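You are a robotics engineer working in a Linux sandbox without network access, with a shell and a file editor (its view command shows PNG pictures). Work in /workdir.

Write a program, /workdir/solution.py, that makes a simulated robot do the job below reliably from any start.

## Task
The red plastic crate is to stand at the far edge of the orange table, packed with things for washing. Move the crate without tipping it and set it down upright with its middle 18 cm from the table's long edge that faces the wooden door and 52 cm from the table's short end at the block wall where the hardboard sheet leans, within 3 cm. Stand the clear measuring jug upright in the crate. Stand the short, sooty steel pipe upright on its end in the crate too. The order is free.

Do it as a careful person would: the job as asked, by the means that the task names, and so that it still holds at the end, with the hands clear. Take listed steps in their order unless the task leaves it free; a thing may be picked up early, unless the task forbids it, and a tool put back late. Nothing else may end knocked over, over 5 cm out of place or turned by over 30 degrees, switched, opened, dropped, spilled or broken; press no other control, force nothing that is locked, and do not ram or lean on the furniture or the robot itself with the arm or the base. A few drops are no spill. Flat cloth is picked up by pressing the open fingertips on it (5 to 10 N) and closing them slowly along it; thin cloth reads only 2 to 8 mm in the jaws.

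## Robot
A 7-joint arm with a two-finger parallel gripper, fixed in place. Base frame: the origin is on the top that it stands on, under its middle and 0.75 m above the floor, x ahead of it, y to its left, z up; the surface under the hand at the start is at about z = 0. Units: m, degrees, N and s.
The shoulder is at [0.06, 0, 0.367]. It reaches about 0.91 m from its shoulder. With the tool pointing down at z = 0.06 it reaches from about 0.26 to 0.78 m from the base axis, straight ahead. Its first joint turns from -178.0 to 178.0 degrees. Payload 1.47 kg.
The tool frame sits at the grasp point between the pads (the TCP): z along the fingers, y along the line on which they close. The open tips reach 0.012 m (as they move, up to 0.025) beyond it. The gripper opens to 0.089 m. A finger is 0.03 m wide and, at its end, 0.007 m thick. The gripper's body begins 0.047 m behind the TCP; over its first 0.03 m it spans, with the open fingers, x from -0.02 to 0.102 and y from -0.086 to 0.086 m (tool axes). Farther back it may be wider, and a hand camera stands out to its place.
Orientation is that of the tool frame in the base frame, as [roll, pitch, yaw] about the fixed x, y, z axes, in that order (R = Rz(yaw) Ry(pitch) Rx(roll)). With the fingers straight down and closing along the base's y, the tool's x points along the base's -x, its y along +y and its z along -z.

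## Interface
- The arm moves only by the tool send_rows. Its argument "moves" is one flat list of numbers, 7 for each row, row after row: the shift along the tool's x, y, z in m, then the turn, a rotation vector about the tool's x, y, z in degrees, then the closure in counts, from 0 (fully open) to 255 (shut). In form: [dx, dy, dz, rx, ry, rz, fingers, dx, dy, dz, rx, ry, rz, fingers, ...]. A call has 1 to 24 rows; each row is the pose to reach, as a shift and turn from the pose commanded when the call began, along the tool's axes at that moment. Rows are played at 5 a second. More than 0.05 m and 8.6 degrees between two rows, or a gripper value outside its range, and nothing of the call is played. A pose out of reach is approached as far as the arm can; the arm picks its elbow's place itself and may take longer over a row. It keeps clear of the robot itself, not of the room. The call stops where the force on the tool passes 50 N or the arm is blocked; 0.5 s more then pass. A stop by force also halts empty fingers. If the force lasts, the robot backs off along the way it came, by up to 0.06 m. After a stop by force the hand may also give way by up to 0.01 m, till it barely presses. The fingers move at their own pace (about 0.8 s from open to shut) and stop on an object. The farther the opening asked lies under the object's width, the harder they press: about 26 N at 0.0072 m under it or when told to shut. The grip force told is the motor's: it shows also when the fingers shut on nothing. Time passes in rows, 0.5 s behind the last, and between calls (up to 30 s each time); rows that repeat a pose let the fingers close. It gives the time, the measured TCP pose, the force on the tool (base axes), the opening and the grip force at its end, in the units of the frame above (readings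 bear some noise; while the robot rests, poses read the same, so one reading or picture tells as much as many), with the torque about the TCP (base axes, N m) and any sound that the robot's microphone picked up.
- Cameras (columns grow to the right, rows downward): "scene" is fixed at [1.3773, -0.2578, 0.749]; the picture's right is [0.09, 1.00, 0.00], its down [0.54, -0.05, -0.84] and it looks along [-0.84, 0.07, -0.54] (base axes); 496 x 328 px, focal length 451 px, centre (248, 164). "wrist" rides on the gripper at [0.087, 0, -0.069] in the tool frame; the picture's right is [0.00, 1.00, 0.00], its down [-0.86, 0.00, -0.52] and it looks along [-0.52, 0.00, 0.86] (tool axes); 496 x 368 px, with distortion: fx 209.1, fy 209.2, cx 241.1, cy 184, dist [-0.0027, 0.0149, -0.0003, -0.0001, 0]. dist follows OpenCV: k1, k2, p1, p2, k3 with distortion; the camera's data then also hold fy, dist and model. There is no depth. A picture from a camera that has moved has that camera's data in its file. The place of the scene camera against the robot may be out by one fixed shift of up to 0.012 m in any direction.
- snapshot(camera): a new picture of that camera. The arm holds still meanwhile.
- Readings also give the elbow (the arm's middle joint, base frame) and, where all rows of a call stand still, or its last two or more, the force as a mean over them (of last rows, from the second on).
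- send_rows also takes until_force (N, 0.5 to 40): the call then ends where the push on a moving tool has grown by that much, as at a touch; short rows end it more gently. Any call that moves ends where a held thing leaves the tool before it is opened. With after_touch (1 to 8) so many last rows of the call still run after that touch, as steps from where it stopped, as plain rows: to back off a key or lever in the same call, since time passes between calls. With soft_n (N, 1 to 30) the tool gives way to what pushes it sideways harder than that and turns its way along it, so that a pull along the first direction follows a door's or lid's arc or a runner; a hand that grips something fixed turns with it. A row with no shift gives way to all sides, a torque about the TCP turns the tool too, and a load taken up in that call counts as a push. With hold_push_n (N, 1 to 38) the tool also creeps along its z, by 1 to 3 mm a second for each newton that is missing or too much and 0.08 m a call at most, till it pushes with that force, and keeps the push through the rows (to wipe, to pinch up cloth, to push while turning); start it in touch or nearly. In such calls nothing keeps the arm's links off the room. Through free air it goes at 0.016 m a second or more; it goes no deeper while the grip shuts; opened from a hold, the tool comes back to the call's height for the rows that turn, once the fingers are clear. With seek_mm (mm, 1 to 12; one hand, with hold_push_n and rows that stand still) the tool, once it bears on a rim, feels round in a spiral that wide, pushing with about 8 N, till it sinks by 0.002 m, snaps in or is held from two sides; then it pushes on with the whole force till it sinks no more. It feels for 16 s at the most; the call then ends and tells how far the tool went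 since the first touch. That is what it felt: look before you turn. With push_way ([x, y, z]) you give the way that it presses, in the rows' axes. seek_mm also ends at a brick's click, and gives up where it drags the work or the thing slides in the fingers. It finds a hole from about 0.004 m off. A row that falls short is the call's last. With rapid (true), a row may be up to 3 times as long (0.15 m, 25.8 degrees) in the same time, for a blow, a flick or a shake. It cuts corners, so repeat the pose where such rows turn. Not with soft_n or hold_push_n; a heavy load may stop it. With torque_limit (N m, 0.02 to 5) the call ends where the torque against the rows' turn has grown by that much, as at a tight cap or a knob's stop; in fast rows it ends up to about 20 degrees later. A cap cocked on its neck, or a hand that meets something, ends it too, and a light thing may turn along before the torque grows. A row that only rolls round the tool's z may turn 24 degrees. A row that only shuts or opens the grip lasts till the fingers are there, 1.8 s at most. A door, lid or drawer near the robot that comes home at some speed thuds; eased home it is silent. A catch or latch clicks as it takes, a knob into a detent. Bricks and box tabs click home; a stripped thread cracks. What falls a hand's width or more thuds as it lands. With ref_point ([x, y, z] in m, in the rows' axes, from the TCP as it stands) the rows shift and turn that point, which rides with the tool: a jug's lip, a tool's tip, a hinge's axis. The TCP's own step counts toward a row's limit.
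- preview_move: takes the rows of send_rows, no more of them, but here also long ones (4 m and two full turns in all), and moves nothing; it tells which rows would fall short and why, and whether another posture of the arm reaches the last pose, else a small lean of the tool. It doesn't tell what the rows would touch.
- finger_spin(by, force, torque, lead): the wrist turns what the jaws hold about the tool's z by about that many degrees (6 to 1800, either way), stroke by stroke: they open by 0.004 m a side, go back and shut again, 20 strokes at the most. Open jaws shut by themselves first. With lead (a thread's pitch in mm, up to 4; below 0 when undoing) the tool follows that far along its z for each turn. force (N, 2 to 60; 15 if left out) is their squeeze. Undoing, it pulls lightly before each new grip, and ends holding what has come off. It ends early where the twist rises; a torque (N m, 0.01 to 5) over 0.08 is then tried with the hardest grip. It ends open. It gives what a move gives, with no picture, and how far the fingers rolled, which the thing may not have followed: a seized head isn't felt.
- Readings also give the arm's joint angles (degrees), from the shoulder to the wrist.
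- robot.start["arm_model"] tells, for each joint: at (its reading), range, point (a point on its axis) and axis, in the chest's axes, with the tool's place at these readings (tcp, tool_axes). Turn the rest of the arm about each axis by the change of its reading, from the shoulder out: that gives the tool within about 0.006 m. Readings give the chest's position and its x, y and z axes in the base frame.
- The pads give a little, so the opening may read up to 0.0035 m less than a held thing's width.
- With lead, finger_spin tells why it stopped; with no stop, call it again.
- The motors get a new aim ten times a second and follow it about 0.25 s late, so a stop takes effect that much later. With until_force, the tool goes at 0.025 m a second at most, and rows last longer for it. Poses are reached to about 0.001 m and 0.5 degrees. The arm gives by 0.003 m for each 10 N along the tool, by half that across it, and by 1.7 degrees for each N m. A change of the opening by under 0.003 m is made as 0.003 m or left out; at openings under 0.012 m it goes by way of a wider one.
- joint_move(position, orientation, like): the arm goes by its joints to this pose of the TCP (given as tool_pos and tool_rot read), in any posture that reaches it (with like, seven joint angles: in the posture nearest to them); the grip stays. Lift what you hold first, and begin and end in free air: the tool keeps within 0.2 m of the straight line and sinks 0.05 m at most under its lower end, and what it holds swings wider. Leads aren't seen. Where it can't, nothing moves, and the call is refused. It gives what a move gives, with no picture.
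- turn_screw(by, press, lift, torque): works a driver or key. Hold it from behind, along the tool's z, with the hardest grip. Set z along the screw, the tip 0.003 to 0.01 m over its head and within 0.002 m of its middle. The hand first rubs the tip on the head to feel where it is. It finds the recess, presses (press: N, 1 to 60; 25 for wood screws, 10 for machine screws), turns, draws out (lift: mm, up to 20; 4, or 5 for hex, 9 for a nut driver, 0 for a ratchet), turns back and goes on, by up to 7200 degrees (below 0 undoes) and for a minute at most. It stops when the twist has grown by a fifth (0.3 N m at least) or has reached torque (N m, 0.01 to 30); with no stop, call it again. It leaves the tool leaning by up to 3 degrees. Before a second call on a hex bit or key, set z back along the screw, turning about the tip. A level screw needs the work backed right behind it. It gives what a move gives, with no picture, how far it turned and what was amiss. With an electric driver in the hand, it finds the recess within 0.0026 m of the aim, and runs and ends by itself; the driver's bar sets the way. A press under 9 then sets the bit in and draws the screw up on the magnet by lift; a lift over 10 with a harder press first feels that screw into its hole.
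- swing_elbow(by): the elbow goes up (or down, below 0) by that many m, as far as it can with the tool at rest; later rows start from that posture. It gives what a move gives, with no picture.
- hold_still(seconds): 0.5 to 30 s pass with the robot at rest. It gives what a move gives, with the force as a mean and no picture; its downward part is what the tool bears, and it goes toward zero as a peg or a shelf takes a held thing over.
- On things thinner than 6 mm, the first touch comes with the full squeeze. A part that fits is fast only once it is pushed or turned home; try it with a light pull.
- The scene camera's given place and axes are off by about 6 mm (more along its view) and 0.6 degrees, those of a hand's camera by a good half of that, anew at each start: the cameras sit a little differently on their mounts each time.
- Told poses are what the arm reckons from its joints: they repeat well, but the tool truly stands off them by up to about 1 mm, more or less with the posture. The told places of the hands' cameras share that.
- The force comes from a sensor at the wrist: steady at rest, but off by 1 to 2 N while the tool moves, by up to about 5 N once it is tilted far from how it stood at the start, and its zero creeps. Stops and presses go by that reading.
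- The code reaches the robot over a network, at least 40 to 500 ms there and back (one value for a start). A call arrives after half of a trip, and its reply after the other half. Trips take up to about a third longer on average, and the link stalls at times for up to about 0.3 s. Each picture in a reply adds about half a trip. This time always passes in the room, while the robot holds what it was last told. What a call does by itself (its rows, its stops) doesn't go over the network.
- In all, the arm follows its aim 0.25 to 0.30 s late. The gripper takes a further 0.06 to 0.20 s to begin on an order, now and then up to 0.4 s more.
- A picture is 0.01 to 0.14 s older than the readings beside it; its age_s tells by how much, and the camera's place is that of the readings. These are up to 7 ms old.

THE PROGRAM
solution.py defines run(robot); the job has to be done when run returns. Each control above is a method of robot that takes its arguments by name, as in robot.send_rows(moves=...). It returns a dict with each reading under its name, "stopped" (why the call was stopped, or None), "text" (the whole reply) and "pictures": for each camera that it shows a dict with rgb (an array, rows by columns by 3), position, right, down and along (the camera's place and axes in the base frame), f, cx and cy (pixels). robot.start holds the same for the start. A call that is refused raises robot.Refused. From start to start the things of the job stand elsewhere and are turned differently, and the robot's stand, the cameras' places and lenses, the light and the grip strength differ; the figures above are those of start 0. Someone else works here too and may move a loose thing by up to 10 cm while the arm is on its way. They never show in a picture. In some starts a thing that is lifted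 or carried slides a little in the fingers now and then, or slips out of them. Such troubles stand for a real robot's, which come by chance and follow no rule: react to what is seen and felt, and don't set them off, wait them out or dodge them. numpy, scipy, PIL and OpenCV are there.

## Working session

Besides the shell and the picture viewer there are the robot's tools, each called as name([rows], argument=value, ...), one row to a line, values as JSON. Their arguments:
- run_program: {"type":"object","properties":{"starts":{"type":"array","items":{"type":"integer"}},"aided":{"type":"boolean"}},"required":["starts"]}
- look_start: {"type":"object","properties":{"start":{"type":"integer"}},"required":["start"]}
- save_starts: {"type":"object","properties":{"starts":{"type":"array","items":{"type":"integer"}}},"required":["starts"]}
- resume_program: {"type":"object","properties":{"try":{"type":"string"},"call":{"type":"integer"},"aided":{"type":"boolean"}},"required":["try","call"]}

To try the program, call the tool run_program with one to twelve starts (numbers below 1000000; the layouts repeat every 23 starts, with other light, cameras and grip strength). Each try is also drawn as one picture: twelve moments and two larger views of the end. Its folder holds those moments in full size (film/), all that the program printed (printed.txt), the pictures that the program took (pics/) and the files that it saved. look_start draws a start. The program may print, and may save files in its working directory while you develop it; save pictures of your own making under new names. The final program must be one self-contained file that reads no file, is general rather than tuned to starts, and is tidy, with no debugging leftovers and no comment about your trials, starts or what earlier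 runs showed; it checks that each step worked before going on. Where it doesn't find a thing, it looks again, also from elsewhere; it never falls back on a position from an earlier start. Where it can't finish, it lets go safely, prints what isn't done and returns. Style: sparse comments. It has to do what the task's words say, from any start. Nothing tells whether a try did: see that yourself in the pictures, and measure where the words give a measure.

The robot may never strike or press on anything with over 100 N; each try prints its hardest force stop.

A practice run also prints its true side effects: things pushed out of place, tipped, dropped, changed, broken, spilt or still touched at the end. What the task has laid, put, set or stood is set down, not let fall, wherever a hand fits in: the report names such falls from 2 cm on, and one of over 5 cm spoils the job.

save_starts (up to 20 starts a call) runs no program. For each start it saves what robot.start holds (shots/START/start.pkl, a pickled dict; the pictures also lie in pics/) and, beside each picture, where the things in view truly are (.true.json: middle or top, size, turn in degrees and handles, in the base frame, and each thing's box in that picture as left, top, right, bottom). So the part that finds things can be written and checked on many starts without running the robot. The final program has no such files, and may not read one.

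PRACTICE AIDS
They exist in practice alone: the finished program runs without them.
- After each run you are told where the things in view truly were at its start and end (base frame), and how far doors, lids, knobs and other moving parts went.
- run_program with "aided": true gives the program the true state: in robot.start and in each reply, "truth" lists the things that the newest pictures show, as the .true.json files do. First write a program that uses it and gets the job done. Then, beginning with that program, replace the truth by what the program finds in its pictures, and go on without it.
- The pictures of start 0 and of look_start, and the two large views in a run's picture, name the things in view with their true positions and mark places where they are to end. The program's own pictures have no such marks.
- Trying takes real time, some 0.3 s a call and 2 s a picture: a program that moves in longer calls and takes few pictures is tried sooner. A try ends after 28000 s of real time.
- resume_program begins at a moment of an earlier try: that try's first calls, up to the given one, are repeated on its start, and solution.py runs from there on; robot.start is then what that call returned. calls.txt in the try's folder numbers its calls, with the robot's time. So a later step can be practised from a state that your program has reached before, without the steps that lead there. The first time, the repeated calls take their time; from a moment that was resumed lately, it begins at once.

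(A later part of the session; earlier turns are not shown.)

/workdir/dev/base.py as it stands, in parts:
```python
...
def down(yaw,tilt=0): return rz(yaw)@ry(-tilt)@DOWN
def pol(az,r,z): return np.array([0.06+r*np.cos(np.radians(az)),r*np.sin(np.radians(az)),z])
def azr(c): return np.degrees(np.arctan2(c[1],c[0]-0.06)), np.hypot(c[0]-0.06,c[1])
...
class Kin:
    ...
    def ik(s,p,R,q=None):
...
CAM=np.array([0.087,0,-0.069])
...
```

View /workdir/dev/v.png

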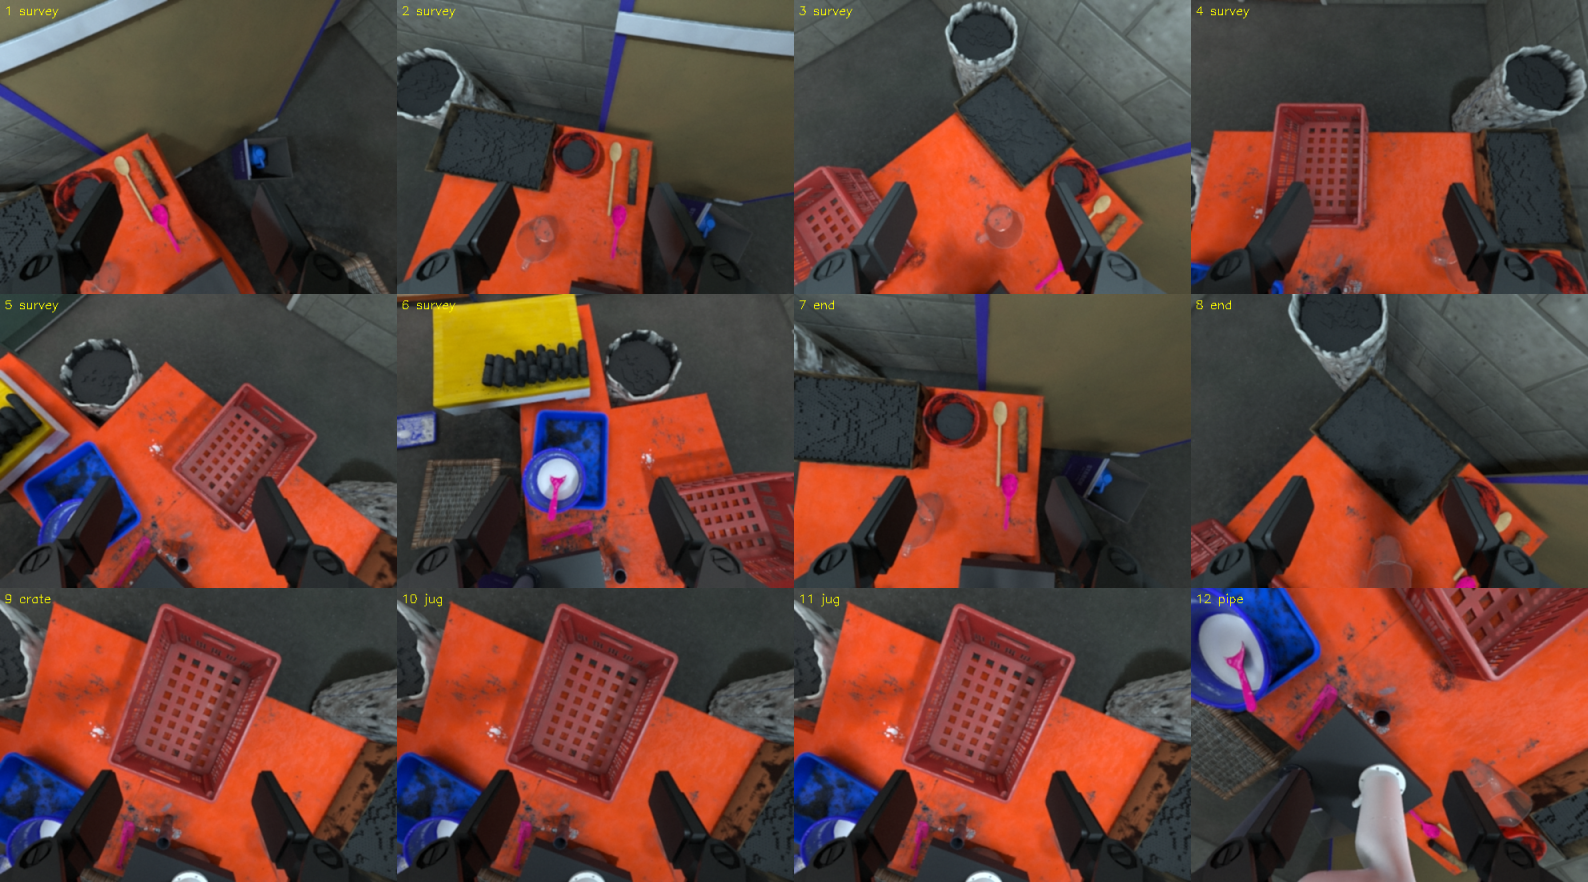

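```bash
cd /workdir; ls -la runs/008_start8 runs/008_start8/pics | head -50; tail -5 runs/008_start8/calls.txt; cat > dev/t.py <<'E'
import sys; sys.path.insert(0,'dev')
from base import *
s=pickle.load(open('shots/8/start.pkl','rb')); k=Kin(s)
target=np.array([0.359,-0.029,0.058])
for h in [0.48,0.36]:
    az,r=azr(target); rc=max(r,0.3); ok=False
    for n in range(300):
        c=pol(az,rc,h); d=target-c; u=pol(az,1,0)-pol(0,0,0)
        tilt=np.degrees(np.arctan2(d@u,-d[2]))+23
        R=down(az,tilt); p=c-R@CAM
        if k.ik(p+0.02*u,R) is not None: ok=True;break
        rc-=0.02
    print(h,ok,n,rc)
E
timeout 200 python3 dev/t.py; ps aux --sort=-%cpu | head -5
```

```text
runs/008_start8:
total 28
drwxr-xr-x  4 agent agent 4096 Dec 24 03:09 .
drwxr-xr-x 11 agent agent 4096 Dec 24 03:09 ..
drwxr-xr-x  2 agent agent 4096 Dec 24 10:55 .link
drwxr-xr-x  2 agent agent 4096 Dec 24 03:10 pics
-rw-r--r--  1 agent agent  240 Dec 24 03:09 printed.txt
-rw-r--r--  1 agent agent 5280 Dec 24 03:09 solution.py

runs/008_start8/pics:
total 3948
drwxr-xr-x 2 agent agent   4096 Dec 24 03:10 .
drwxr-xr-x 4 agent agent   4096 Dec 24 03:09 ..
-rw-r--r-- 1 agent agent    196 Jan  1  1970 000_scene.json
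-rw-r--r-- 1 agent agent 264061 Jan  1  1970 000_scene.png
-rw-r--r-- 1 agent agent    273 Jan  1  1970 000_wrist.json
-rw-r--r-- 1 agent agent 280085 Jan  1  1970 000_wrist.png
-rw-r--r-- 1 agent agent    284 Jan  1  1970 004_wrist.json
-rw-r--r-- 1 agent agent 270295 Jan  1  1970 004_wrist.png
-rw-r--r-- 1 agent agent    283 Jan  1  1970 006_wrist.json
-rw-r--r-- 1 agent agent 279159 Jan  1  1970 006_wrist.png
-rw-r--r-- 1 agent agent    281 Jan  1  1970 008_wrist.json
-rw-r--r-- 1 agent agent 271323 Jan  1  1970 008_wrist.png
-rw-r--r-- 1 agent agent    280 Jan  1  1970 011_wrist.json
-rw-r--r-- 1 agent agent 293674 Jan  1  1970 011_wrist.png
-rw-r--r-- 1 agent agent    279 Jan  1  1970 013_wrist.json
-rw-r--r-- 1 agent agent 277521 Jan  1  1970 013_wrist.png
-rw-r--r-- 1 agent agent    281 Jan  1  1970 015_wrist.json
-rw-r--r-- 1 agent agent 282820 Jan  1  1970 015_wrist.png
-rw-r--r-- 1 agent agent    282 Jan  1  1970 018_wrist.json
-rw-r--r-- 1 agent agent 259041 Jan  1  1970 018_wrist.png
-rw-r--r-- 1 agent agent    282 Jan  1  1970 020_wrist.json
-rw-r--r-- 1 agent agent 267124 Jan  1  1970 020_wrist.png
-rw-r--r-- 1 agent agent    280 Jan  1  1970 023_wrist.json
-rw-r--r-- 1 agent agent 303238 Jan  1  1970 023_wrist.png
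-rw-r--r-- 1 agent agent    280 Jan  1  1970 025_wrist.json
-rw-r--r-- 1 agent agent 297509 Jan  1  1970 025_wrist.png
-rw-r--r-- 1 agent agent    280 Jan  1  1970 027_wrist.json
-rw-r--r-- 1 agent agent 300469 Jan  1  1970 027_wrist.png
-rw-r--r-- 1 agent agent    281 Jan  1  1970 031_wrist.json
-rw-r--r-- 1 agent agent 296342 Jan  1  1970 031_wrist.png
0.48 True 0 0.30040306256761096
0.36 False 299 -5.699596937432356
USER       PID %CPU %MEM    VSZ   RSS TTY      STAT START   TIME COMMAND
root         1  0.2  0.3  65004 12684 ?        S<Ll 02:39   1:07 /process_api --firecracker-init --addr 0.0.0.0:2024 --max-ws-buffer-size 32768 --block-local-connections --log-vsock-port 5002 --control-vsock-port 5001 --listen-vsock-port 2024 --tcp-readiness-only --auth-required
root      1525  0.0  0.0      0     0 ?        I    10:55   0:00 [kdamond.0]
root      1455  0.0  0.0      0     0 ?        I    10:55   0:00 [kworker/1:0-events]tail: cannot open 'runs/008_start8/calls.txt' for reading: No such file or directory
```

```bash
cd /workdir; mkdir -p src; cat > src/a_head.py <<'E'
"""Moves the red crate to its place on the orange table and stands the pipe and the jug in it."""
from dataclasses import dataclass, replace
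from itertools import product

import cv2
import numpy as np
from scipy.ndimage import map_coordinates
from scipy.optimize import least_squares
from scipy.spatial.transform import Rotation

FROM_LONG_EDGE, FROM_SHORT_END = 0.18, 0.52

CRATE_HALF = np.array([0.20, 0.15])
CRATE_INNER = np.array([0.181, 0.131])
CRATE_HEIGHT, CRATE_FLOOR = 0.17, 0.012
PIPE_RADIUS, PIPE_HEIGHT = 0.0205, 0.116
JUG_FOOT, JUG_RIM, JUG_HEIGHT = 0.047, 0.060, 0.145

FULL_OPENING = 0.089
TRAVEL_HEIGHT = 0.29
UP = np.array([0.0, 0.0, 1.0])


class Failed(Exception):
    """A step did not work."""


def turn(axis, degrees):
    return Rotation.from_rotvec(np.asarray(axis, float) * degrees, degrees=True).as_matrix()


def yawed(degrees):
    c, s = np.cos(np.radians(degrees)), np.sin(np.radians(degrees))
    return np.array([[c, -s, 0], [s, c, 0], [0, 0, 1]])


def heading(degrees):
    return yawed(degrees)[:, 0]


def bearing(v):
    return np.degrees(np.arctan2(v[1], v[0]))


def wrap(degrees, period=360):
    return (degrees + period / 2) % period - period / 2


def pointing(yaw, tilt=0.0):
    """Tool axes: camera side toward yaw, fingers down and swung that way by tilt."""
    return yawed(yaw) @ turn([0, -1, 0], tilt) @ np.diag([1.0, -1.0, -1.0])


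def grid(*axes):
    return np.array(list(product(*axes)), float)


def ring(radius, z, count=24):
    a = np.arange(count) * 2 * np.pi / count
    return np.stack([radius * np.cos(a), radius * np.sin(a), np.full(count, z)], 1)


@dataclass
class Pose:
    p: np.ndarray
    R: np.ndarray

    def __call__(self, points):
        return np.asarray(points) @ self.R.T + self.p

    def __matmul__(self, other):
        return Pose(self(other.p), self.R @ other.R)

    def local(self, points):
        return (np.asarray(points) - self.p) @ self.R

    def inverse(self):
        return Pose(-self.p @ self.R, self.R.T)

    def shifted(self, by):
        return Pose(self.p + by, self.R)

    def backed(self, by):
        return self.shifted(-by * self.R[:, 2])

    @property
    def yaw(self):
        return bearing(self.R[:, 0])


def standing(x, y, yaw=0.0, z=0.0):
    return Pose(np.array([x, y, z], float), yawed(yaw))


def between(a, b, share):
    swing = Rotation.from_matrix(b.R @ a.R.T).as_rotvec()
    return Pose(a.p + share * (b.p - a.p), Rotation.from_rotvec(share * swing).as_matrix() @ a.R)


def distance(a, b):
    return float(np.linalg.norm((a.p - b.p)[:2]))


E
cat > src/b_arm.py <<'E'
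class Kinematics:
    def __init__(self, start):
        model, chest = start["arm_model"], np.array(start["chest position"])
        self.zero = np.radians(model["at"])
        self.points = np.array(model["point"]) + chest
        self.axes = np.array(model["axis"]) / np.linalg.norm(model["axis"], axis=1)[:, None]
        self.tool = Pose(np.array(model["tcp"]) + chest, np.array(model["tool_axes"]).T)
        self.pivot = self.points[0] * [1, 1, 0]
        low, high = np.array(model["range"]).T
        # Keeps off the joint stops, a stretched or folded elbow and the post behind the arm.
        self.low = np.radians(np.maximum(low + 8, [-150, -48, -60, 32, -120, -80, -180]))
        self.high = np.radians(np.minimum(high - 8, [150, 100, 60, 166, 120, 150, 180]))

    def polar(self, p):
        return bearing(p - self.pivot), float(np.linalg.norm((p - self.pivot)[:2]))

    def at(self, azimuth, radius, z):
        return self.pivot + radius * heading(azimuth) + z * UP

    def forward(self, q):
        R, t = np.tile(np.eye(3), (len(q), 1, 1)), np.zeros((len(q), 3))
        points, axes = [], []
        for point, axis, angle in zip(self.points, self.axes, (q - self.zero).T):
            points.append(R @ point + t)
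            axes.append(R @ axis)
            R = R @ Rotation.from_rotvec(angle[:, None] * axis).as_matrix()
            t = points[-1] - R @ point
        return R @ self.tool.p + t, R @ self.tool.R, np.stack(points, 1), np.stack(axes, 1)

    def solve(self, poses):
        """Elbow-up joint angles in degrees for each pose, NaN where there are none."""
        p, R = np.array([x.p for x in poses]), np.array([x.R for x in poses])
        q = np.tile(np.radians([0.0, 0, 0, 100, 0, 70, 0]), (len(p), 1))
        q[:, 0] = np.arctan2(p[:, 1] - self.pivot[1], p[:, 0] - self.pivot[0])
        D = self.forward(q)[1].transpose(0, 2, 1) @ R
        q[:, 6] = np.arctan2(D[:, 1, 0] - D[:, 0, 1], D[:, 0, 0] + D[:, 1, 1])
        result, active = np.full_like(q, np.nan), np.arange(len(p))
        for _ in range(30):
            q = np.clip(q, self.low, self.high)
            t, Q, points, axes = self.forward(q)
            swing = Rotation.from_matrix(R[active] @ Q.transpose(0, 2, 1)).as_rotvec()
            error = np.hstack([p[active] - t, 0.3 * swing, -0.1 * q[:, 2:3]])
            done = np.abs(error).max(1) < 5e-4
            result[active[done]] = np.degrees(q[done])
            if done.all():
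                break
            J = np.concatenate([np.cross(axes, t[:, None] - points), 0.3 * axes, np.zeros((len(q), 7, 1))], 2)
            J[:, 2, 6] = 0.1
            step = np.linalg.solve(J @ J.transpose(0, 2, 1) + 2e-4 * np.eye(7), J @ error[..., None])[..., 0]
            q = (q + step / np.maximum(1, np.abs(step).max(1, keepdims=True) / 0.5))[~done]
            active = active[~done]
        return result

    def followed(self, paths):
        """For equally long paths: how many poses of each the arm can pass in a row."""
        q = self.solve([pose for path in paths for pose in path]).reshape(len(paths), -1, 7)
        jumps = np.abs(np.diff(q, axis=1, prepend=q[:, :1])).max(2)
        return np.cumprod(jumps < 75, axis=1).sum(1)


class Arm:
    def __init__(self, robot):
        self.robot, self.kin = robot, Kinematics(robot.start)
        self.state, self.closure = robot.start, 0

    @property
    def pose(self):
        return Pose(np.array(self.state["tool_pos"]),
                    Rotation.from_euler("xyz", self.state["tool_rot"], degrees=True).as_matrix())

    @property
    def opening(self):
        return self.state["opening"]

    def play(self, poses, **options):
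        """Plays poses as rows; False if the arm was stopped."""
        for first in range(0, len(poses), 24):
            origin = self.pose if first == 0 else poses[first - 1]
            rows = []
            for pose in poses[first:first + 24]:
                step = origin.inverse() @ pose
                rows += [*step.p, *Rotation.from_matrix(step.R).as_rotvec(degrees=True), self.closure]
            self.state = self.robot.send_rows(moves=[float(x) for x in rows], **options)
            if self.state["stopped"]:
                return False
        return True

    def follow(self, *path, step=0.035, swing=7.0, **options):
        poses, last = [], self.pose
        for pose in path:
            angle = np.degrees(Rotation.from_matrix(last.R.T @ pose.R).magnitude())
            count = int(max(np.linalg.norm(pose.p - last.p) / step, angle / swing)) + 1
            poses += [between(last, pose, (i + 1) / count) for i in range(count)]
            last = pose
        return self.play(poses, **options)

    def move(self, *path, **options):
        if not self.follow(*path, **options):
            raise Failed("the arm was stopped: " + self.state["stopped"])
        if np.linalg.norm(self.pose.p - path[-1].p) > 0.012:
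            raise Failed("the arm fell short")

    def set_opening(self, width):
        self.closure = int(np.clip(255 * (1 - width / (FULL_OPENING + 0.002)), 0, 255))
        self.play([self.pose] * 5)

    def force(self):
        self.state = self.robot.hold_still(seconds=0.5)
        return np.array(self.state["contact_force"])

    def rise(self):
        """Up to travel height, leaning toward the middle of the reach if need be."""
        pose = self.pose
        if pose.p[2] < TRAVEL_HEIGHT - 0.015:
            azimuth, radius = self.kin.polar(pose.p)
            inward = np.sign(0.45 - radius) * heading(azimuth)
            ends = [pose.shifted((TRAVEL_HEIGHT - pose.p[2]) * UP + by * inward) for by in (0, 0.03, 0.06, 0.1)]
            self.follow(ends[int(np.argmax(np.isfinite(self.kin.solve(ends)[:, 0])))])

    def travel(self, pose):
        """Through free air by the joints; False if there is no way."""
        self.rise()
        halfway = Pose(self.kin.at(self.kin.polar(pose.p)[0], 0.45, 0.45), pointing(self.kin.polar(pose.p)[0]))
        return self.joint_move(pose) or (self.joint_move(halfway) and self.joint_move(pose))

    def joint_move(self, pose):
        joints = self.kin.solve([pose])[0]
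        if np.isnan(joints[0]):
            return False
        try:
            self.state = self.robot.joint_move(
                position=pose.p.tolist(), like=joints.tolist(),
                orientation=Rotation.from_matrix(pose.R).as_euler("xyz", degrees=True).tolist())
        except self.robot.Refused:
            return False
        return not self.state["stopped"]


E
cat > src/d_plan.py <<'E'
def box_gap(points, centre, half):
    d = np.abs(points - centre) - half
    return np.linalg.norm(np.maximum(d, 0), axis=-1) + np.minimum(d.max(-1), 0)


def column_gap(points, radius, height):
    d = np.stack([np.linalg.norm(points[..., :2], axis=-1) - radius,
                  np.abs(points[..., 2] - height / 2) - height / 2], -1)
    return np.linalg.norm(np.maximum(d, 0), axis=-1) + np.minimum(d.max(-1), 0)


def crate_gap(points):
    half = CRATE_HEIGHT / 2
    outside = box_gap(points, [0, 0, half], [*CRATE_HALF, half])
    return np.maximum(outside, (CRATE_INNER - np.abs(points[..., :2])).min(-1))


def pipe_gap(points):
    return column_gap(points, PIPE_RADIUS, PIPE_HEIGHT)


def handle_gap(points):
    return box_gap(points, [0.08, 0, 0.08], [0.022, 0.012, 0.055])


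def jug_gap(points):
    spout = box_gap(points, [-0.06, 0, 0.13], [0.013, 0.012, 0.015])
    return np.minimum(column_gap(points, JUG_RIM, JUG_HEIGHT), np.minimum(handle_gap(points), spout))


GAP = {"crate": crate_gap, "pipe": pipe_gap, "jug": jug_gap}
OUTLINE = {
    "pipe": np.vstack([ring(PIPE_RADIUS, z, 8) for z in (0, PIPE_HEIGHT / 2, PIPE_HEIGHT)]),
    "jug": np.vstack([ring(JUG_FOOT, 0, 12), ring(0.056, 0.09, 12), ring(JUG_RIM, JUG_HEIGHT, 12),
                      grid([0.102], [-0.012, 0.012], [0.03, 0.08, 0.135]), [[-0.073, 0, JUG_HEIGHT]]]),
}
WIDE = {"crate": 0.055, "pipe": 0.085, "jug": 0.05}
LOOSE = {"crate": 0.045, "pipe": 0.064, "jug": 0.034}


def hand_outline(opening):
    half = opening / 2
    fingers = [(x, side * (half + out), z) for x, side in product((-0.015, 0.015), (-1, 1))
               for out, z in ((0, 0.022), (0.007, 0.022), (0.012, 0), (0.028, -0.025))]
    body = grid([-0.02, 0.02], np.linspace(-half - 0.042, half + 0.042, 7), [-0.047, -0.077])
    camera = grid([0.05, 0.075, 0.102], [-0.025, 0.025], [-0.047, -0.09])
    wrist = [ring(0.05, z, 10) for z in (-0.105, -0.14, -0.18, -0.23)]
    return np.vstack([fingers, body, camera, *wrist])


def clearance(points, things):
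    gaps = [GAP[name](pose.local(points)).min() for name, pose in things.items()]
    return min(gaps, default=1.0)


def pipe_grasps(pipe):
    for yaw, tilt in product(range(0, 360, 15), (0, -12, 12, -24, 24, 36)):
        yield abs(tilt) / 12, Pose(pipe([0, 0, PIPE_HEIGHT - 0.026]), pointing(yaw, tilt))


def jug_grasps(jug):
    """Pinches of the wall, away from the handle and the spout."""
    flare = np.degrees(np.arctan2(JUG_RIM - JUG_FOOT, JUG_HEIGHT))
    angles = [side * a for side in (-1, 1) for a in range(45, 140, 15)]
    for angle, way, tilt in product(angles, (-1, 1), (0, 10, 20, 28, 35, 42, 48, -12, -24)):
        depth = 0.014 - 0.006 * abs(tilt) / 45
        wall = Pose(jug((JUG_RIM - 0.003) * heading(angle) + (JUG_HEIGHT - depth) * UP),
                    jug.R @ yawed(angle) @ turn([0, 1, 0], flare))
        grasp = wall @ Pose(np.zeros(3), pointing(90 * way, tilt))
        if handle_gap(jug.local(grasp(hand_outline(0.01)))).min() > 0.008:
            yield abs(tilt) / 12 + (abs(abs(angle) - 90) / 40) ** 2, grasp


GRASPS = {"pipe": pipe_grasps, "jug": jug_grasps}
STANDOFF = 0.075


def approach(kin, grasp):
    """From travel height to the grasp."""
    near = grasp.backed(STANDOFF)
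    azimuth, radius = kin.polar(near.p)
    high = Pose(kin.at(azimuth, np.clip(radius, 0.3, 0.66 + 0.15 * np.linalg.norm(grasp.R[:2, 2])),
                       TRAVEL_HEIGHT), grasp.R)
    return [high, between(high, near, 0.5), near, grasp.backed(STANDOFF / 2), grasp]


def carry_path(kin, start, end, spin, lift):
    """Straight up, round the base with the thing kept level, and straight down."""
    (a0, r0), (a1, r1) = kin.polar(start.p), kin.polar(end.p)
    low = start.shifted(0.03 * UP)
    free = float(np.clip(r0, max(0.3, r0 - 0.03), 0.7))
    radii = [np.clip(r0, r0 + (free - r0) * 0.6, 1) if r0 < 0.3 else r0 - 0.02 * (r0 > 0.66)]
    radii += list(np.linspace(free, r1, 6)[1:])
    arc = [Pose(kin.at(a0 + s * (a1 - a0), r, start.p[2] + lift), yawed(s * spin) @ start.R)
           for s, r in zip(np.linspace(0, 1, 6), radii)]
    return [low, between(low, arc[0], 0.5), *arc, between(arc[-1], end, 0.5), end]


def plan_placing(kin, name, thing, grasp, others):
    """The path of the tool that takes a gripped, upright thing to a free spot in the crate."""
    crate = others["crate"]
    held = grasp.inverse() @ thing
    shape = np.vstack([held(OUTLINE[name]), hand_outline(LOOSE[name])])
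    options = []
    for u, v in grid([-0.11, -0.09, -0.07, 0.07, 0.09, 0.11], [-0.075, -0.05, -0.025, 0, 0.025, 0.05, 0.075]):
        spot = crate([u, v, CRATE_FLOOR])
        swing = kin.polar(spot)[0] - kin.polar(thing.p)[0]
        for extra in range(-180, 181, 20):
            end = Pose(spot, yawed(swing + extra) @ thing.R) @ held.inverse()
            room = clearance(end(shape), others)
            if room > 0.008:
                cost = -min(room, 0.035) * 150 + abs(extra) / 150 + 3 * kin.polar(end.p)[1] - 5 * abs(u)
                options.append((cost, end, swing + extra))
    options.sort(key=lambda option: option[0])
    lift = CRATE_HEIGHT + 0.035 - thing.p[2]
    for first in range(0, min(len(options), 240), 40):
        paths = [carry_path(kin, grasp, end, spin, lift) + [end.backed(0.06)]
                 for _, end, spin in options[first:first + 40]]
        for path, count in zip(paths, kin.followed([[grasp] + path for path in paths])):
            if count > len(path) and all(clearance(pose(shape), others) > 0.008 for pose in path[1:-1]):
                return path[:-1]
    return None


def plan_grasps(kin, name, things):
    """Grasps that can be reached and that lead into the crate, the best first."""
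    others = {key: pose for key, pose in things.items() if key != name}
    hand, options = hand_outline(WIDE[name]), []
    for cost, grasp in GRASPS[name](things[name]):
        path = approach(kin, grasp)
        room = min(clearance(pose(hand), others) for pose in path)
        if room > 0.006 and clearance(grasp(hand[16:]), {name: things[name]}) > 0.005:
            twist = abs(wrap(grasp.yaw - kin.polar(grasp.p)[0]))
            options.append((cost - 100 * min(room, 0.03) + twist / 200, path + [grasp.shifted(0.03 * UP)]))
    options.sort(key=lambda option: option[0])
    paths = [path for _, path in options]
    reached = [path for path, count in zip(paths, kin.followed(paths) if paths else []) if count == len(path)]
    for path in reached[:25]:
        if plan_placing(kin, name, things[name], path[-2], others):
            yield path[-2]


def crate_route(crate, goal, obstacles):
    """Crate poses that lead to the goal, and the least gap to the obstacles on the way."""
    points = np.vstack([pose(OUTLINE[name]) for name, pose in obstacles.items()] + [[9.0, 9.0, 0.0]])
    here = goal.local(crate.p)
    best = None
    for lane in (None, 0.0, 0.03, 0.06):
        corners = [here, np.zeros(3)] if lane is None else [here, [lane, here[1], 0], [lane, 0, 0], np.zeros(3)]
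        corners = goal(np.array(corners, float) * [1, 1, 0])
        along = np.r_[0, np.cumsum(np.linalg.norm(np.diff(corners, axis=0), axis=1) + 1e-9)]
        twist = wrap(goal.yaw - crate.yaw, 180)
        route = [standing(*(np.interp(s * along[-1], along, c) for c in corners.T[:2]), crate.yaw + s * twist)
                 for s in np.linspace(0, 1, 25)]
        gap = min(box_gap(pose.local(points)[:, :2], 0, CRATE_HALF).min() for pose in route[2:])
        if best is None or min(gap, 0.05) > best[0] + 0.004:
            best = gap, route
    return best[1], best[0]


def plan_crate_grasps(kin, route, things):
    """Grips in the middle of a long wall, each with the part of the route that it can do."""
    options = []
    for side, way in product((-1, 1), (0, 180)):
        grip = Pose(np.array([0, side * (CRATE_HALF[1] - 0.0065), CRATE_HEIGHT - 0.044]), pointing(way))
        grasp = route[0] @ grip
        leant = Pose(grip.p + 0.02 * UP, turn([-side, 0, 0], 12) @ grip.R)
        start = approach(kin, grasp.backed(0.02)) + [grasp]
        count = min(kin.followed([start + [pose @ tool for pose in route] for tool in (grip, leant)])) - len(start)
        others = {name: pose for name, pose in things.items() if name != "crate"}
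        if count > 3 and clearance(grasp(hand_outline(WIDE["crate"])), others) > 0.004:
            twist = abs(wrap(grasp.yaw - kin.polar(grasp.p)[0]))
            options.append((twist / 360 - count, grip, count))
    return [option[1:] for option in sorted(options, key=lambda option: option[0])]


E
cat > dev/plan_test.py <<'E'
import sys,json,pickle,time
exec(''.join(open(f'src/{n}.py').read() for n in ['a_head','b_arm','d_plan']))
for s in (eval(sys.argv[1]) if len(sys.argv)>1 else range(23)):
    d=pickle.load(open(f'shots/{s}/start.pkl','rb')); T={}
    for cam in ['scene','wrist']:
        for t in json.load(open(f'shots/{s}/pics/000_{cam}.true.json'))['things']: T[t['name']]=t
    g=lambda n:standing(*T[n]['centre'][:2],T[n]['yaw'])
    things=dict(crate=g('plastic crate'),jug=g('measuring jug'),pipe=g('steel pipe mould'))
    st=T['bare back strip']; goal=standing(*st['top'][:2],st['yaw'])@standing(0.33,-0.04,90)
    kin=Kinematics(d); t0=time.time()
    route,gap=crate_route(things['crate'],goal,{k:v for k,v in things.items() if k!='crate'})
    o=plan_crate_grasps(kin,route,things)
    out=f'{s} gap {gap:.3f} counts {[c for _,c in o]}'
    things['crate']=goal
    for n in ['pipe','jug']:
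        gr=next(plan_grasps(kin,n,things),None)
        if gr is None: out+=f' {n} NONE'; continue
        oth={k:v for k,v in things.items() if k!=n}
        path=plan_placing(kin,n,things[n],gr,oth)
        new=path[-1]@(gr.inverse()@things[n])
        out+=f' | {n} r {kin.polar(things[n].p)[1]:.2f} tilt {np.degrees(np.arcsin(gr.R[2,0])):.0f} j7 {wrap(gr.yaw-kin.polar(gr.p)[0]):.0f} ang {bearing(things[n].local(gr.p)):.0f} -> {goal.local(new.p)[:2].round(3)} room {clearance(new(OUTLINE[n]),oth):.3f}'
        things[n]=new
    print(out,f'{time.time()-t0:.1f}s',flush=True)
E
timeout 500 python3 dev/plan_test.py
```

```text
0 gap 0.144 counts [np.int64(10), np.int64(10)] | pipe r 0.28 tilt -12 j7 5 ang 0 -> [-0.07   0.075] room 0.036 | jug r 0.74 tilt -0 j7 71 ang -90 -> [ 0.07  -0.025] room 0.045 1.4s
1 gap 0.052 counts [np.int64(12), np.int64(12)] | pipe r 0.67 tilt 0 j7 6 ang 0 -> [0.07 0.05] room 0.061 | jug r 0.78 tilt -0 j7 -93 ang 135 -> [-0.09 -0.  ] room 0.029 1.0s
2 gap 0.166 counts [np.int64(15), np.int64(15)] | pipe r 0.24 tilt -12 j7 -2 ang 0 -> [0.07  0.075] room 0.037 | jug r 0.80 tilt -12 j7 -133 ang -75 -> [-0.07  -0.025] room 0.032 1.8s
3 gap 0.083 counts [np.int64(7), np.int64(7)] | pipe r 0.28 tilt -12 j7 -2 ang 0 -> [0.07  0.075] room 0.036 | jug r 0.77 tilt -0 j7 -111 ang 135 -> [-0.09 -0.  ] room 0.029 1.1s
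4 gap 0.114 counts [np.int64(25), np.int64(25), np.int64(6), np.int64(6)] | pipe r 0.65 tilt 0 j7 -4 ang 0 -> [0.07 0.05] room 0.061 | jug r 0.79 tilt 10 j7 -61 ang 90 -> [-0.07  -0.025] room 0.038 2.4s
5 gap 0.041 counts [np.int64(11), np.int64(11)] | pipe r 0.33 tilt 0 j7 -3 ang 0 -> [0.07  0.075] room 0.036 | jug r 0.77 tilt -0 j7 -89 ang -45 -> [-0.07  -0.025] room 0.036 0.9s
6 gap 0.090 counts [np.int64(25), np.int64(25)] | pipe r 0.66 tilt 0 j7 -0 ang 0 -> [0.07 0.05] room 0.061 | jug r 0.77 tilt -0 j7 -65 ang 90 -> [-0.07  -0.025] room 0.045 0.9s
7 gap 0.028 counts [np.int64(25), np.int64(25), np.int64(16)] | pipe r 0.19 tilt -24 j7 -3 ang 0 -> [-0.11   0.025] room 0.052 | jug r 0.32 tilt -0 j7 -13 ang 120 -> [0.07 0.  ] room 0.038 0.8s
8 gap 0.066 counts [np.int64(25)] | pipe r 0.30 tilt 0 j7 5 ang 0 -> [-0.11  0.  ] room 0.051 | jug r 0.21 tilt -0 j7 -93 ang 75 -> [0.07  0.025] room 0.044 0.9s
9 gap 0.060 counts [np.int64(8), np.int64(8)] | pipe r 0.60 tilt 0 j7 3 ang 0 -> [0.07 0.05] room 0.061 | jug r 0.78 tilt -0 j7 -106 ang -60 -> [-0.07  -0.025] room 0.044 0.9s
10 gap 0.053 counts [np.int64(13), np.int64(13)] | pipe r 0.64 tilt 0 j7 -40 ang 0 -> [0.07  0.025] room 0.086 | jug r 0.80 tilt -12 j7 120 ang 105 -> [-0.07  -0.025] room 0.040 1.8s
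11 gap 0.105 counts [np.int64(25), np.int64(25)] | pipe r 0.52 tilt 0 j7 -3 ang 0 -> [0.07  0.075] room 0.037 | jug r 0.83 tilt 28 j7 46 ang 90 -> [-0.07   0.025] room 0.039 1.2s
12 gap 0.107 counts [np.int64(15), np.int64(15)] | pipe r 0.51 tilt 0 j7 -0 ang 0 -> [0.07 0.05] room 0.061 | jug r 0.80 tilt 10 j7 44 ang -60 -> [-0.07  -0.025] room 0.041 1.1s
13 gap 0.060 counts [np.int64(9), np.int64(9)] | pipe r 0.54 tilt 0 j7 -6 ang 0 -> [0.07 0.05] room 0.062 | jug r 0.77 tilt -0 j7 -50 ang -105 -> [-0.07 -0.  ] room 0.025 1.3s
14 gap 0.084 counts [np.int64(25), np.int64(25)] | pipe r 0.43 tilt 0 j7 6 ang 0 -> [0.07 0.05] room 0.061 | jug r 0.73 tilt -0 j7 17 ang 90 -> [-0.07   0.025] room 0.035 1.1s
15 gap 0.110 counts [np.int64(25), np.int64(25)] | pipe r 0.60 tilt 0 j7 -2 ang 0 -> [0.07  0.075] room 0.036 | jug r 0.78 tilt -0 j7 70 ang -90 -> [-0.07 -0.  ] room 0.033 0.9s
16 gap 0.049 counts [np.int64(25), np.int64(25), np.int64(19)] | pipe r 0.23 tilt 36 j7 -89 ang 0 -> [-0.09  -0.025] room 0.072 | jug r 0.24 tilt -0 j7 -107 ang 45 -> [0.07  0.025] room 0.043 0.8s
17 gap 0.102 counts [np.int64(8), np.int64(8)] | pipe r 0.64 tilt 0 j7 -111 ang 0 -> [0.07  0.025] room 0.086 | jug r 0.79 tilt 20 j7 -2 ang -90 -> [-0.07  0.  ] room 0.041 1.3s
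18 gap 0.095 counts [np.int64(11), np.int64(11)] | pipe r 0.58 tilt 0 j7 -1 ang 0 -> [0.07 0.05] room 0.061 | jug r 0.79 tilt 10 j7 42 ang -90 -> [-0.07 -0.  ] room 0.041 1.1s
19 gap 0.111 counts [np.int64(25)] | pipe r 0.24 tilt -12 j7 -6 ang 0 -> [-0.11  0.  ] room 0.051 | jug r 0.37 tilt -0 j7 -6 ang 90 -> [0.07  0.025] room 0.046 0.8s
20 gap 0.092 counts [np.int64(15), np.int64(15)] | pipe r 0.56 tilt 0 j7 4 ang 0 -> [0.07 0.05] room 0.062 | jug r 0.81 tilt 20 j7 35 ang 90 -> [-0.07 -0.  ] room 0.034 1.4s
21 gap 0.059 counts [np.int64(17), np.int64(17)] | pipe r 0.45 tilt 0 j7 2 ang 0 -> [0.07 0.05] room 0.061 | jug r 0.76 tilt 10 j7 17 ang -75 -> [-0.07  -0.025] room 0.035 1.2s
22 gap 0.058 counts [np.int64(25), np.int64(25)] | pipe r 0.31 tilt 0 j7 3 ang 0 -> [0.07 0.05] room 0.061 | jug r 0.76 tilt -0 j7 -89 ang 90 -> [-0.07  -0.025] room 0.046 0.9s
```

```bash
cd /workdir; cat > dev/t.py <<'E'
import sys,json,pickle,time
exec(''.join(open(f'src/{n}.py').read() for n in ['a_head','b_arm','d_plan']))
np.set_printoptions(suppress=True,linewidth=200)
d=pickle.load(open(f'shots/0/start.pkl','rb')); kin=Kinematics(d)
kin.low[1]=-2; kin.high[3]=3.15; kin.low[3]=-0.05
for yaw,lean in [(0,0),(90,0),(90,12)]:
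  for z in [0.1,0.15,0.29]:
    print(yaw,lean,z,[(r,kin.solve([Pose(kin.at(0,r,z),turn([0,-1,0],lean)@pointing(yaw))])[0][[1,3,5]].round().tolist()) for r in [0.18,0.21,0.25,0.3,0.35,0.69,0.72]])
E
timeout 100 python3 dev/t.py
cat > dev/watchdog.py <<'E'
import os as _os, threading as _th, faulthandler as _fh
def _watch(seconds):
    _fh.dump_traceback_later(seconds, exit=True)
E
cat src/a_head.py src/b_arm.py dev/watchdog.py > solution.py; cat >> solution.py <<'E'
def run(robot):
    _watch(400)
    a=Arm(robot); kin=a.kin
    kin.low[1]=-2; kin.high[3]=3.15
    a.rise()
    for az in [0,-45,-90,45]:
        a.travel(Pose(kin.at(az,0.4,0.33),pointing(az+90)))
        for yaw,lean,z in [(90,0,0.29),(90,0,0.13),(90,12,0.15),(0,0,0.09),(0,0,0.29),(0,-24,0.09)]:
            P=[Pose(kin.at(az,r,z),yawed(az)@turn([0,-1,0],lean)@pointing(yaw)) for r in np.arange(0.36,0.13,-0.01)]
            rows=[]
            for p in P:
                s=a.pose.inverse()@p; rows+=[*s.p,*Rotation.from_matrix(s.R).as_rotvec(degrees=True),0]
            o=robot.preview_move(moves=[float(x) for x in rows])
            print(az,yaw,lean,z,o['text'][:230])
E
```

```text
0 0 0.1 [(0.18, [nan, nan, nan]), (0.21, [nan, nan, nan]), (0.25, [-6.0, 173.0, 13.0]), (0.3, [2.0, 163.0, 15.0]), (0.35, [8.0, 154.0, 18.0]), (0.69, [61.0, 61.0, 58.0]), (0.72, [74.0, 37.0, 69.0])]
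0 0 0.15 [(0.18, [nan, nan, nan]), (0.21, [-34.0, 180.0, 34.0]), (0.25, [-22.0, 173.0, 29.0]), (0.3, [-11.0, 163.0, 27.0]), (0.35, [-2.0, 153.0, 28.0]), (0.69, [57.0, 61.0, 63.0]), (0.72, [70.0, 37.0, 73.0])]
0 0 0.29 [(0.18, [-66.0, 168.0, 78.0]), (0.21, [-57.0, 165.0, 71.0]), (0.25, [-45.0, 160.0, 65.0]), (0.3, [-32.0, 152.0, 60.0]), (0.35, [-21.0, 144.0, 57.0]), (0.69, [52.0, 45.0, 82.0]), (0.72, [nan, nan, nan])]
90 0 0.1 [(0.18, [nan, nan, nan]), (0.21, [nan, nan, nan]), (0.25, [-6.0, 173.0, 13.0]), (0.3, [2.0, 163.0, 15.0]), (0.35, [8.0, 154.0, 18.0]), (0.69, [61.0, 61.0, 58.0]), (0.72, [74.0, 37.0, 69.0])]
90 0 0.15 [(0.18, [nan, nan, nan]), (0.21, [-34.0, 180.0, 34.0]), (0.25, [-22.0, 173.0, 29.0]), (0.3, [-11.0, 163.0, 27.0]), (0.35, [-2.0, 153.0, 28.0]), (0.69, [57.0, 60.0, 63.0]), (0.72, [70.0, 37.0, 73.0])]
90 0 0.29 [(0.18, [-66.0, 168.0, 78.0]), (0.21, [-56.0, 165.0, 71.0]), (0.25, [-45.0, 160.0, 65.0]), (0.3, [-32.0, 152.0, 60.0]), (0.35, [-21.0, 144.0, 57.0]), (0.69, [52.0, 45.0, 82.0]), (0.72, [nan, nan, nan])]
90 12 0.1 [(0.18, [nan, nan, nan]), (0.21, [nan, nan, nan]), (0.25, [nan, nan, nan]), (0.3, [2.0, 172.0, -6.0]), (0.35, [8.0, 163.0, -2.0]), (0.69, [52.0, 82.0, 34.0]), (0.72, [58.0, 70.0, 40.0])]
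90 12 0.15 [(0.18, [nan, nan, nan]), (0.21, [nan, nan, nan]), (0.25, [nan, nan, nan]), (0.3, [-15.0, 173.0, 10.0]), (0.35, [-6.0, 164.0, 10.0]), (0.69, [47.0, 82.0, 39.0]), (0.72, [53.0, 70.0, 44.0])]
90 12 0.29 [(0.18, [-86.0, 176.0, 78.0]), (0.21, [-74.0, 174.0, 68.0]), (0.25, [-59.0, 169.0, 57.0]), (0.3, [-43.0, 163.0, 48.0]), (0.35, [-30.0, 155.0, 43.0]), (0.69, [37.0, 75.0, 56.0]), (0.72, [45.0, 62.0, 62.0])]
```

run_program(starts=[4])

```text
start 4: the program ran to its end; ended at 18 s after 28 calls; force stops 0; side effects: none; picture: runs/009_start4/film.png
truly, at the start (base frame, m): plastic crate middle [0.533, -0.064, 0.085], turned 90.0 degrees; bare back strip top [0.43, 0.0, 0.0], turned 0.0 degrees; measuring jug middle [0.686, -0.479, 0.073], turned 80.0 degrees; crate top [0.533, -0.064, 0.012], turned 90.0 degrees; steel pipe mould middle [0.422, -0.536, 0.058], turned -88.0 degrees; charcoal lump middle [0.317, -0.427, 0.004], turned 0.0 degrees; purple mixing bowl middle [0.135, -0.578, 0.055], turned 0.0 degrees; pink rice paddle middle [0.175, -0.585, 0.066], turned 170.0 degrees; deep blue tray middle [0.06, -0.518, 0.03], turned -12.0 degrees; pink spatula middle [0.346, -0.575, 0.003], turned 98.0 degrees; starch lump middle [0.469, -0.466, 0.004], turned 150.0 degrees; charcoal lump middle [0.408, -0.589, 0.003], turned 0.0 degrees; starch lump middle [0.386, -0.621, 0.003], turned 0.0 degrees
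truly, at the end (base frame, m): plastic crate middle [0.533, -0.064, 0.085], turned 90.0 degrees; bare back strip top [0.43, 0.0, 0.0], turned 0.0 degrees; measuring jug middle [0.686, -0.479, 0.073], turned 80.0 degrees; crate top [0.533, -0.064, 0.012], turned 90.0 degrees; steel pipe mould middle [0.422, -0.536, 0.058], turned -88.0 degrees
each
-45 0 -24 0.09 would fall short: row 22, 23 (row 22: the arm would meet the robot's body; short by 0.011 m and 0.0 degrees; no clear posture reaches the last pose from here; it does with the tool turned by [-19.0, 19.0, 12.0] degrees about the b
-90 90 0 0.29 would fall short: row 22, 23 (row 22: the arm would meet the robot's body; short by 0.005 m and 0.0 degrees; no clear posture reaches the last pose from here; it does with the tool turned by [30.0, 0.0, 0.0] degrees about the base
-90 90 0 0.13 would fall short: row 20, 21, 22, 23 (row 20: joint 4 at its end (1 is at the shoulder); short by 0.01 m and 0.0 degrees; no clear posture reaches the last pose from here; it does with the tool turned by [15.0, 0.0, 0.0] degrees a
-90 90 12 0.15 would fall short: row 15, 16, 17, 18, 19, 20, 21, 22, 23 (row 15: joint 4 at its end (1 is at the shoulder); short by 0.009 m and 0.0 degrees; no clear posture reaches the last pose from here; it does with the tool turned by [30.0
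-90 0 0 0.09 would fall short: row 21, 22, 23 (row 21: joint 4 at its end (1 is at the shoulder); short by 0.009 m and 0.0 degrees; no clear posture reaches the last pose from here)
-90 0 0 0.29 every row is in reach
-90 0 -24 0.09 would fall short: row 23 (row 23: the arm would meet the robot's body; short by 0.011 m and 0.0 degrees; no clear posture reaches the last pose from here)
45 90 0 0.29 would fall short: row 22, 23 (row 22: the arm would meet the robot's body; short by 0.005 m and 0.0 degrees; no clear posture reaches the last pose from here; it does with the tool turned by [-11.0, 11.0, 0.0] degrees about the ba
45 90 0 0.13 would fall short: row 20, 21, 22, 23 (row 20: joint 4 at its end (1 is at the shoulder); short by 0.01 m and 0.0 degrees; no clear posture reaches the last pose from here; it does with the tool turned by [-11.0, 11.0, 0.0] degrees
45 90 12 0.15 would fall short: row 15, 16, 17, 18, 19, 20, 21, 22, 23 (row 15: joint 4 at its end (1 is at the shoulder); short by 0.01 m and 0.0 degrees; no clear posture reaches the last pose from here; it does with the tool turned by [-21.0
45 0 0 0.09 would fall short: row 20, 21, 22, 23 (row 20: the arm would meet the robot's body; short by 0.008 m and 0.0 degrees; no clear posture reaches the last pose from here)
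45 0 0 0.29 every row is in reach
45 0 -24 0.09 would fall short: row 20, 21, 22, 23 (row 20: the arm would meet the robot's body; short by 0.01 m and 0.0 degrees; no clear posture reaches the last pose from here)
```

```bash
cd /workdir; R=$(ls -d runs/* | tail -1); cut -c1-200 $R/printed.txt | sed 's/would fall short//; s/rows [0-9, ]* (/(/'
```

```text
0 90 0 0.29 : row 22, 23 (row 22: the arm would meet the robot's body; short by 0.005 m and 0.0 degrees; no clear posture reaches the last pose from here; it does with the tool turned 
0 90 0 0.13 : row 20, 21, 22, 23 (row 20: joint 4 at its end (1 is at the shoulder); short by 0.01 m and 0.0 degrees; no clear posture reaches the last pose from here; it does with the
0 90 12 0.15 : row 15, 16, 17, 18, 19, 20, 21, 22, 23 (row 15: joint 4 at its end (1 is at the shoulder); short by 0.01 m and 0.0 degrees; no clear posture reaches the last pose from h
0 0 0 0.09 : row 21, 22, 23 (row 21: joint 4 at its end (1 is at the shoulder); short by 0.009 m and 0.0 degrees; another posture of the arm reaches the last pose)
0 0 0 0.29 every row is in reach
0 0 -24 0.09 every row is in reach
-45 90 0 0.29 : row 22, 23 (row 22: the arm would meet the robot's body; short by 0.01 m and 0.0 degrees; no clear posture reaches the last pose from here; it does with the tool turned
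-45 90 0 0.13 : row 20, 21, 22, 23 (row 20: joint 4 at its end (1 is at the shoulder); short by 0.01 m and 0.0 degrees; no clear posture reaches the last pose from here; it does with t
-45 90 12 0.15 : row 15, 16, 17, 18, 19, 20, 21, 22, 23 (row 15: joint 4 at its end (1 is at the shoulder); short by 0.01 m and 0.0 degrees; no clear posture reaches the last pose from
-45 0 0 0.09 : row 21, 22, 23 (row 21: joint 4 at its end (1 is at the shoulder); short by 0.009 m and 0.0 degrees; no clear posture reaches the last pose from here)
-45 0 0 0.29 every row is in reach
-45 0 -24 0.09 : row 22, 23 (row 22: the arm would meet the robot's body; short by 0.011 m and 0.0 degrees; no clear posture reaches the last pose from here; it does with the tool turn
-90 90 0 0.29 : row 22, 23 (row 22: the arm would meet the robot's body; short by 0.005 m and 0.0 degrees; no clear posture reaches the last pose from here; it does with the tool turne
-90 90 0 0.13 : row 20, 21, 22, 23 (row 20: joint 4 at its end (1 is at the shoulder); short by 0.01 m and 0.0 degrees; no clear posture reaches the last pose from here; it does with t
-90 90 12 0.15 : row 15, 16, 17, 18, 19, 20, 21, 22, 23 (row 15: joint 4 at its end (1 is at the shoulder); short by 0.009 m and 0.0 degrees; no clear posture reaches the last pose fro
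-90 0 0 0.09 : row 21, 22, 23 (row 21: joint 4 at its end (1 is at the shoulder); short by 0.009 m and 0.0 degrees; no clear posture reaches the last pose from here)
-90 0 0 0.29 every row is in reach
-90 0 -24 0.09 : row 23 (row 23: the arm would meet the robot's body; short by 0.011 m and 0.0 degrees; no clear posture reaches the last pose from here)
45 90 0 0.29 : row 22, 23 (row 22: the arm would meet the robot's body; short by 0.005 m and 0.0 degrees; no clear posture reaches the last pose from here; it does with the tool turned
45 90 0 0.13 : row 20, 21, 22, 23 (row 20: joint 4 at its end (1 is at the shoulder); short by 0.01 m and 0.0 degrees; no clear posture reaches the last pose from here; it does with th
45 90 12 0.15 : row 15, 16, 17, 18, 19, 20, 21, 22, 23 (row 15: joint 4 at its end (1 is at the shoulder); short by 0.01 m and 0.0 degrees; no clear posture reaches the last pose from 
45 0 0 0.09 : row 20, 21, 22, 23 (row 20: the arm would meet the robot's body; short by 0.008 m and 0.0 degrees; no clear posture reaches the last pose from here)
45 0 0 0.29 every row is in reach
45 0 -24 0.09 : row 20, 21, 22, 23 (row 20: the arm would meet the robot's body; short by 0.01 m and 0.0 degrees; no clear posture reaches the last pose from here)
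```

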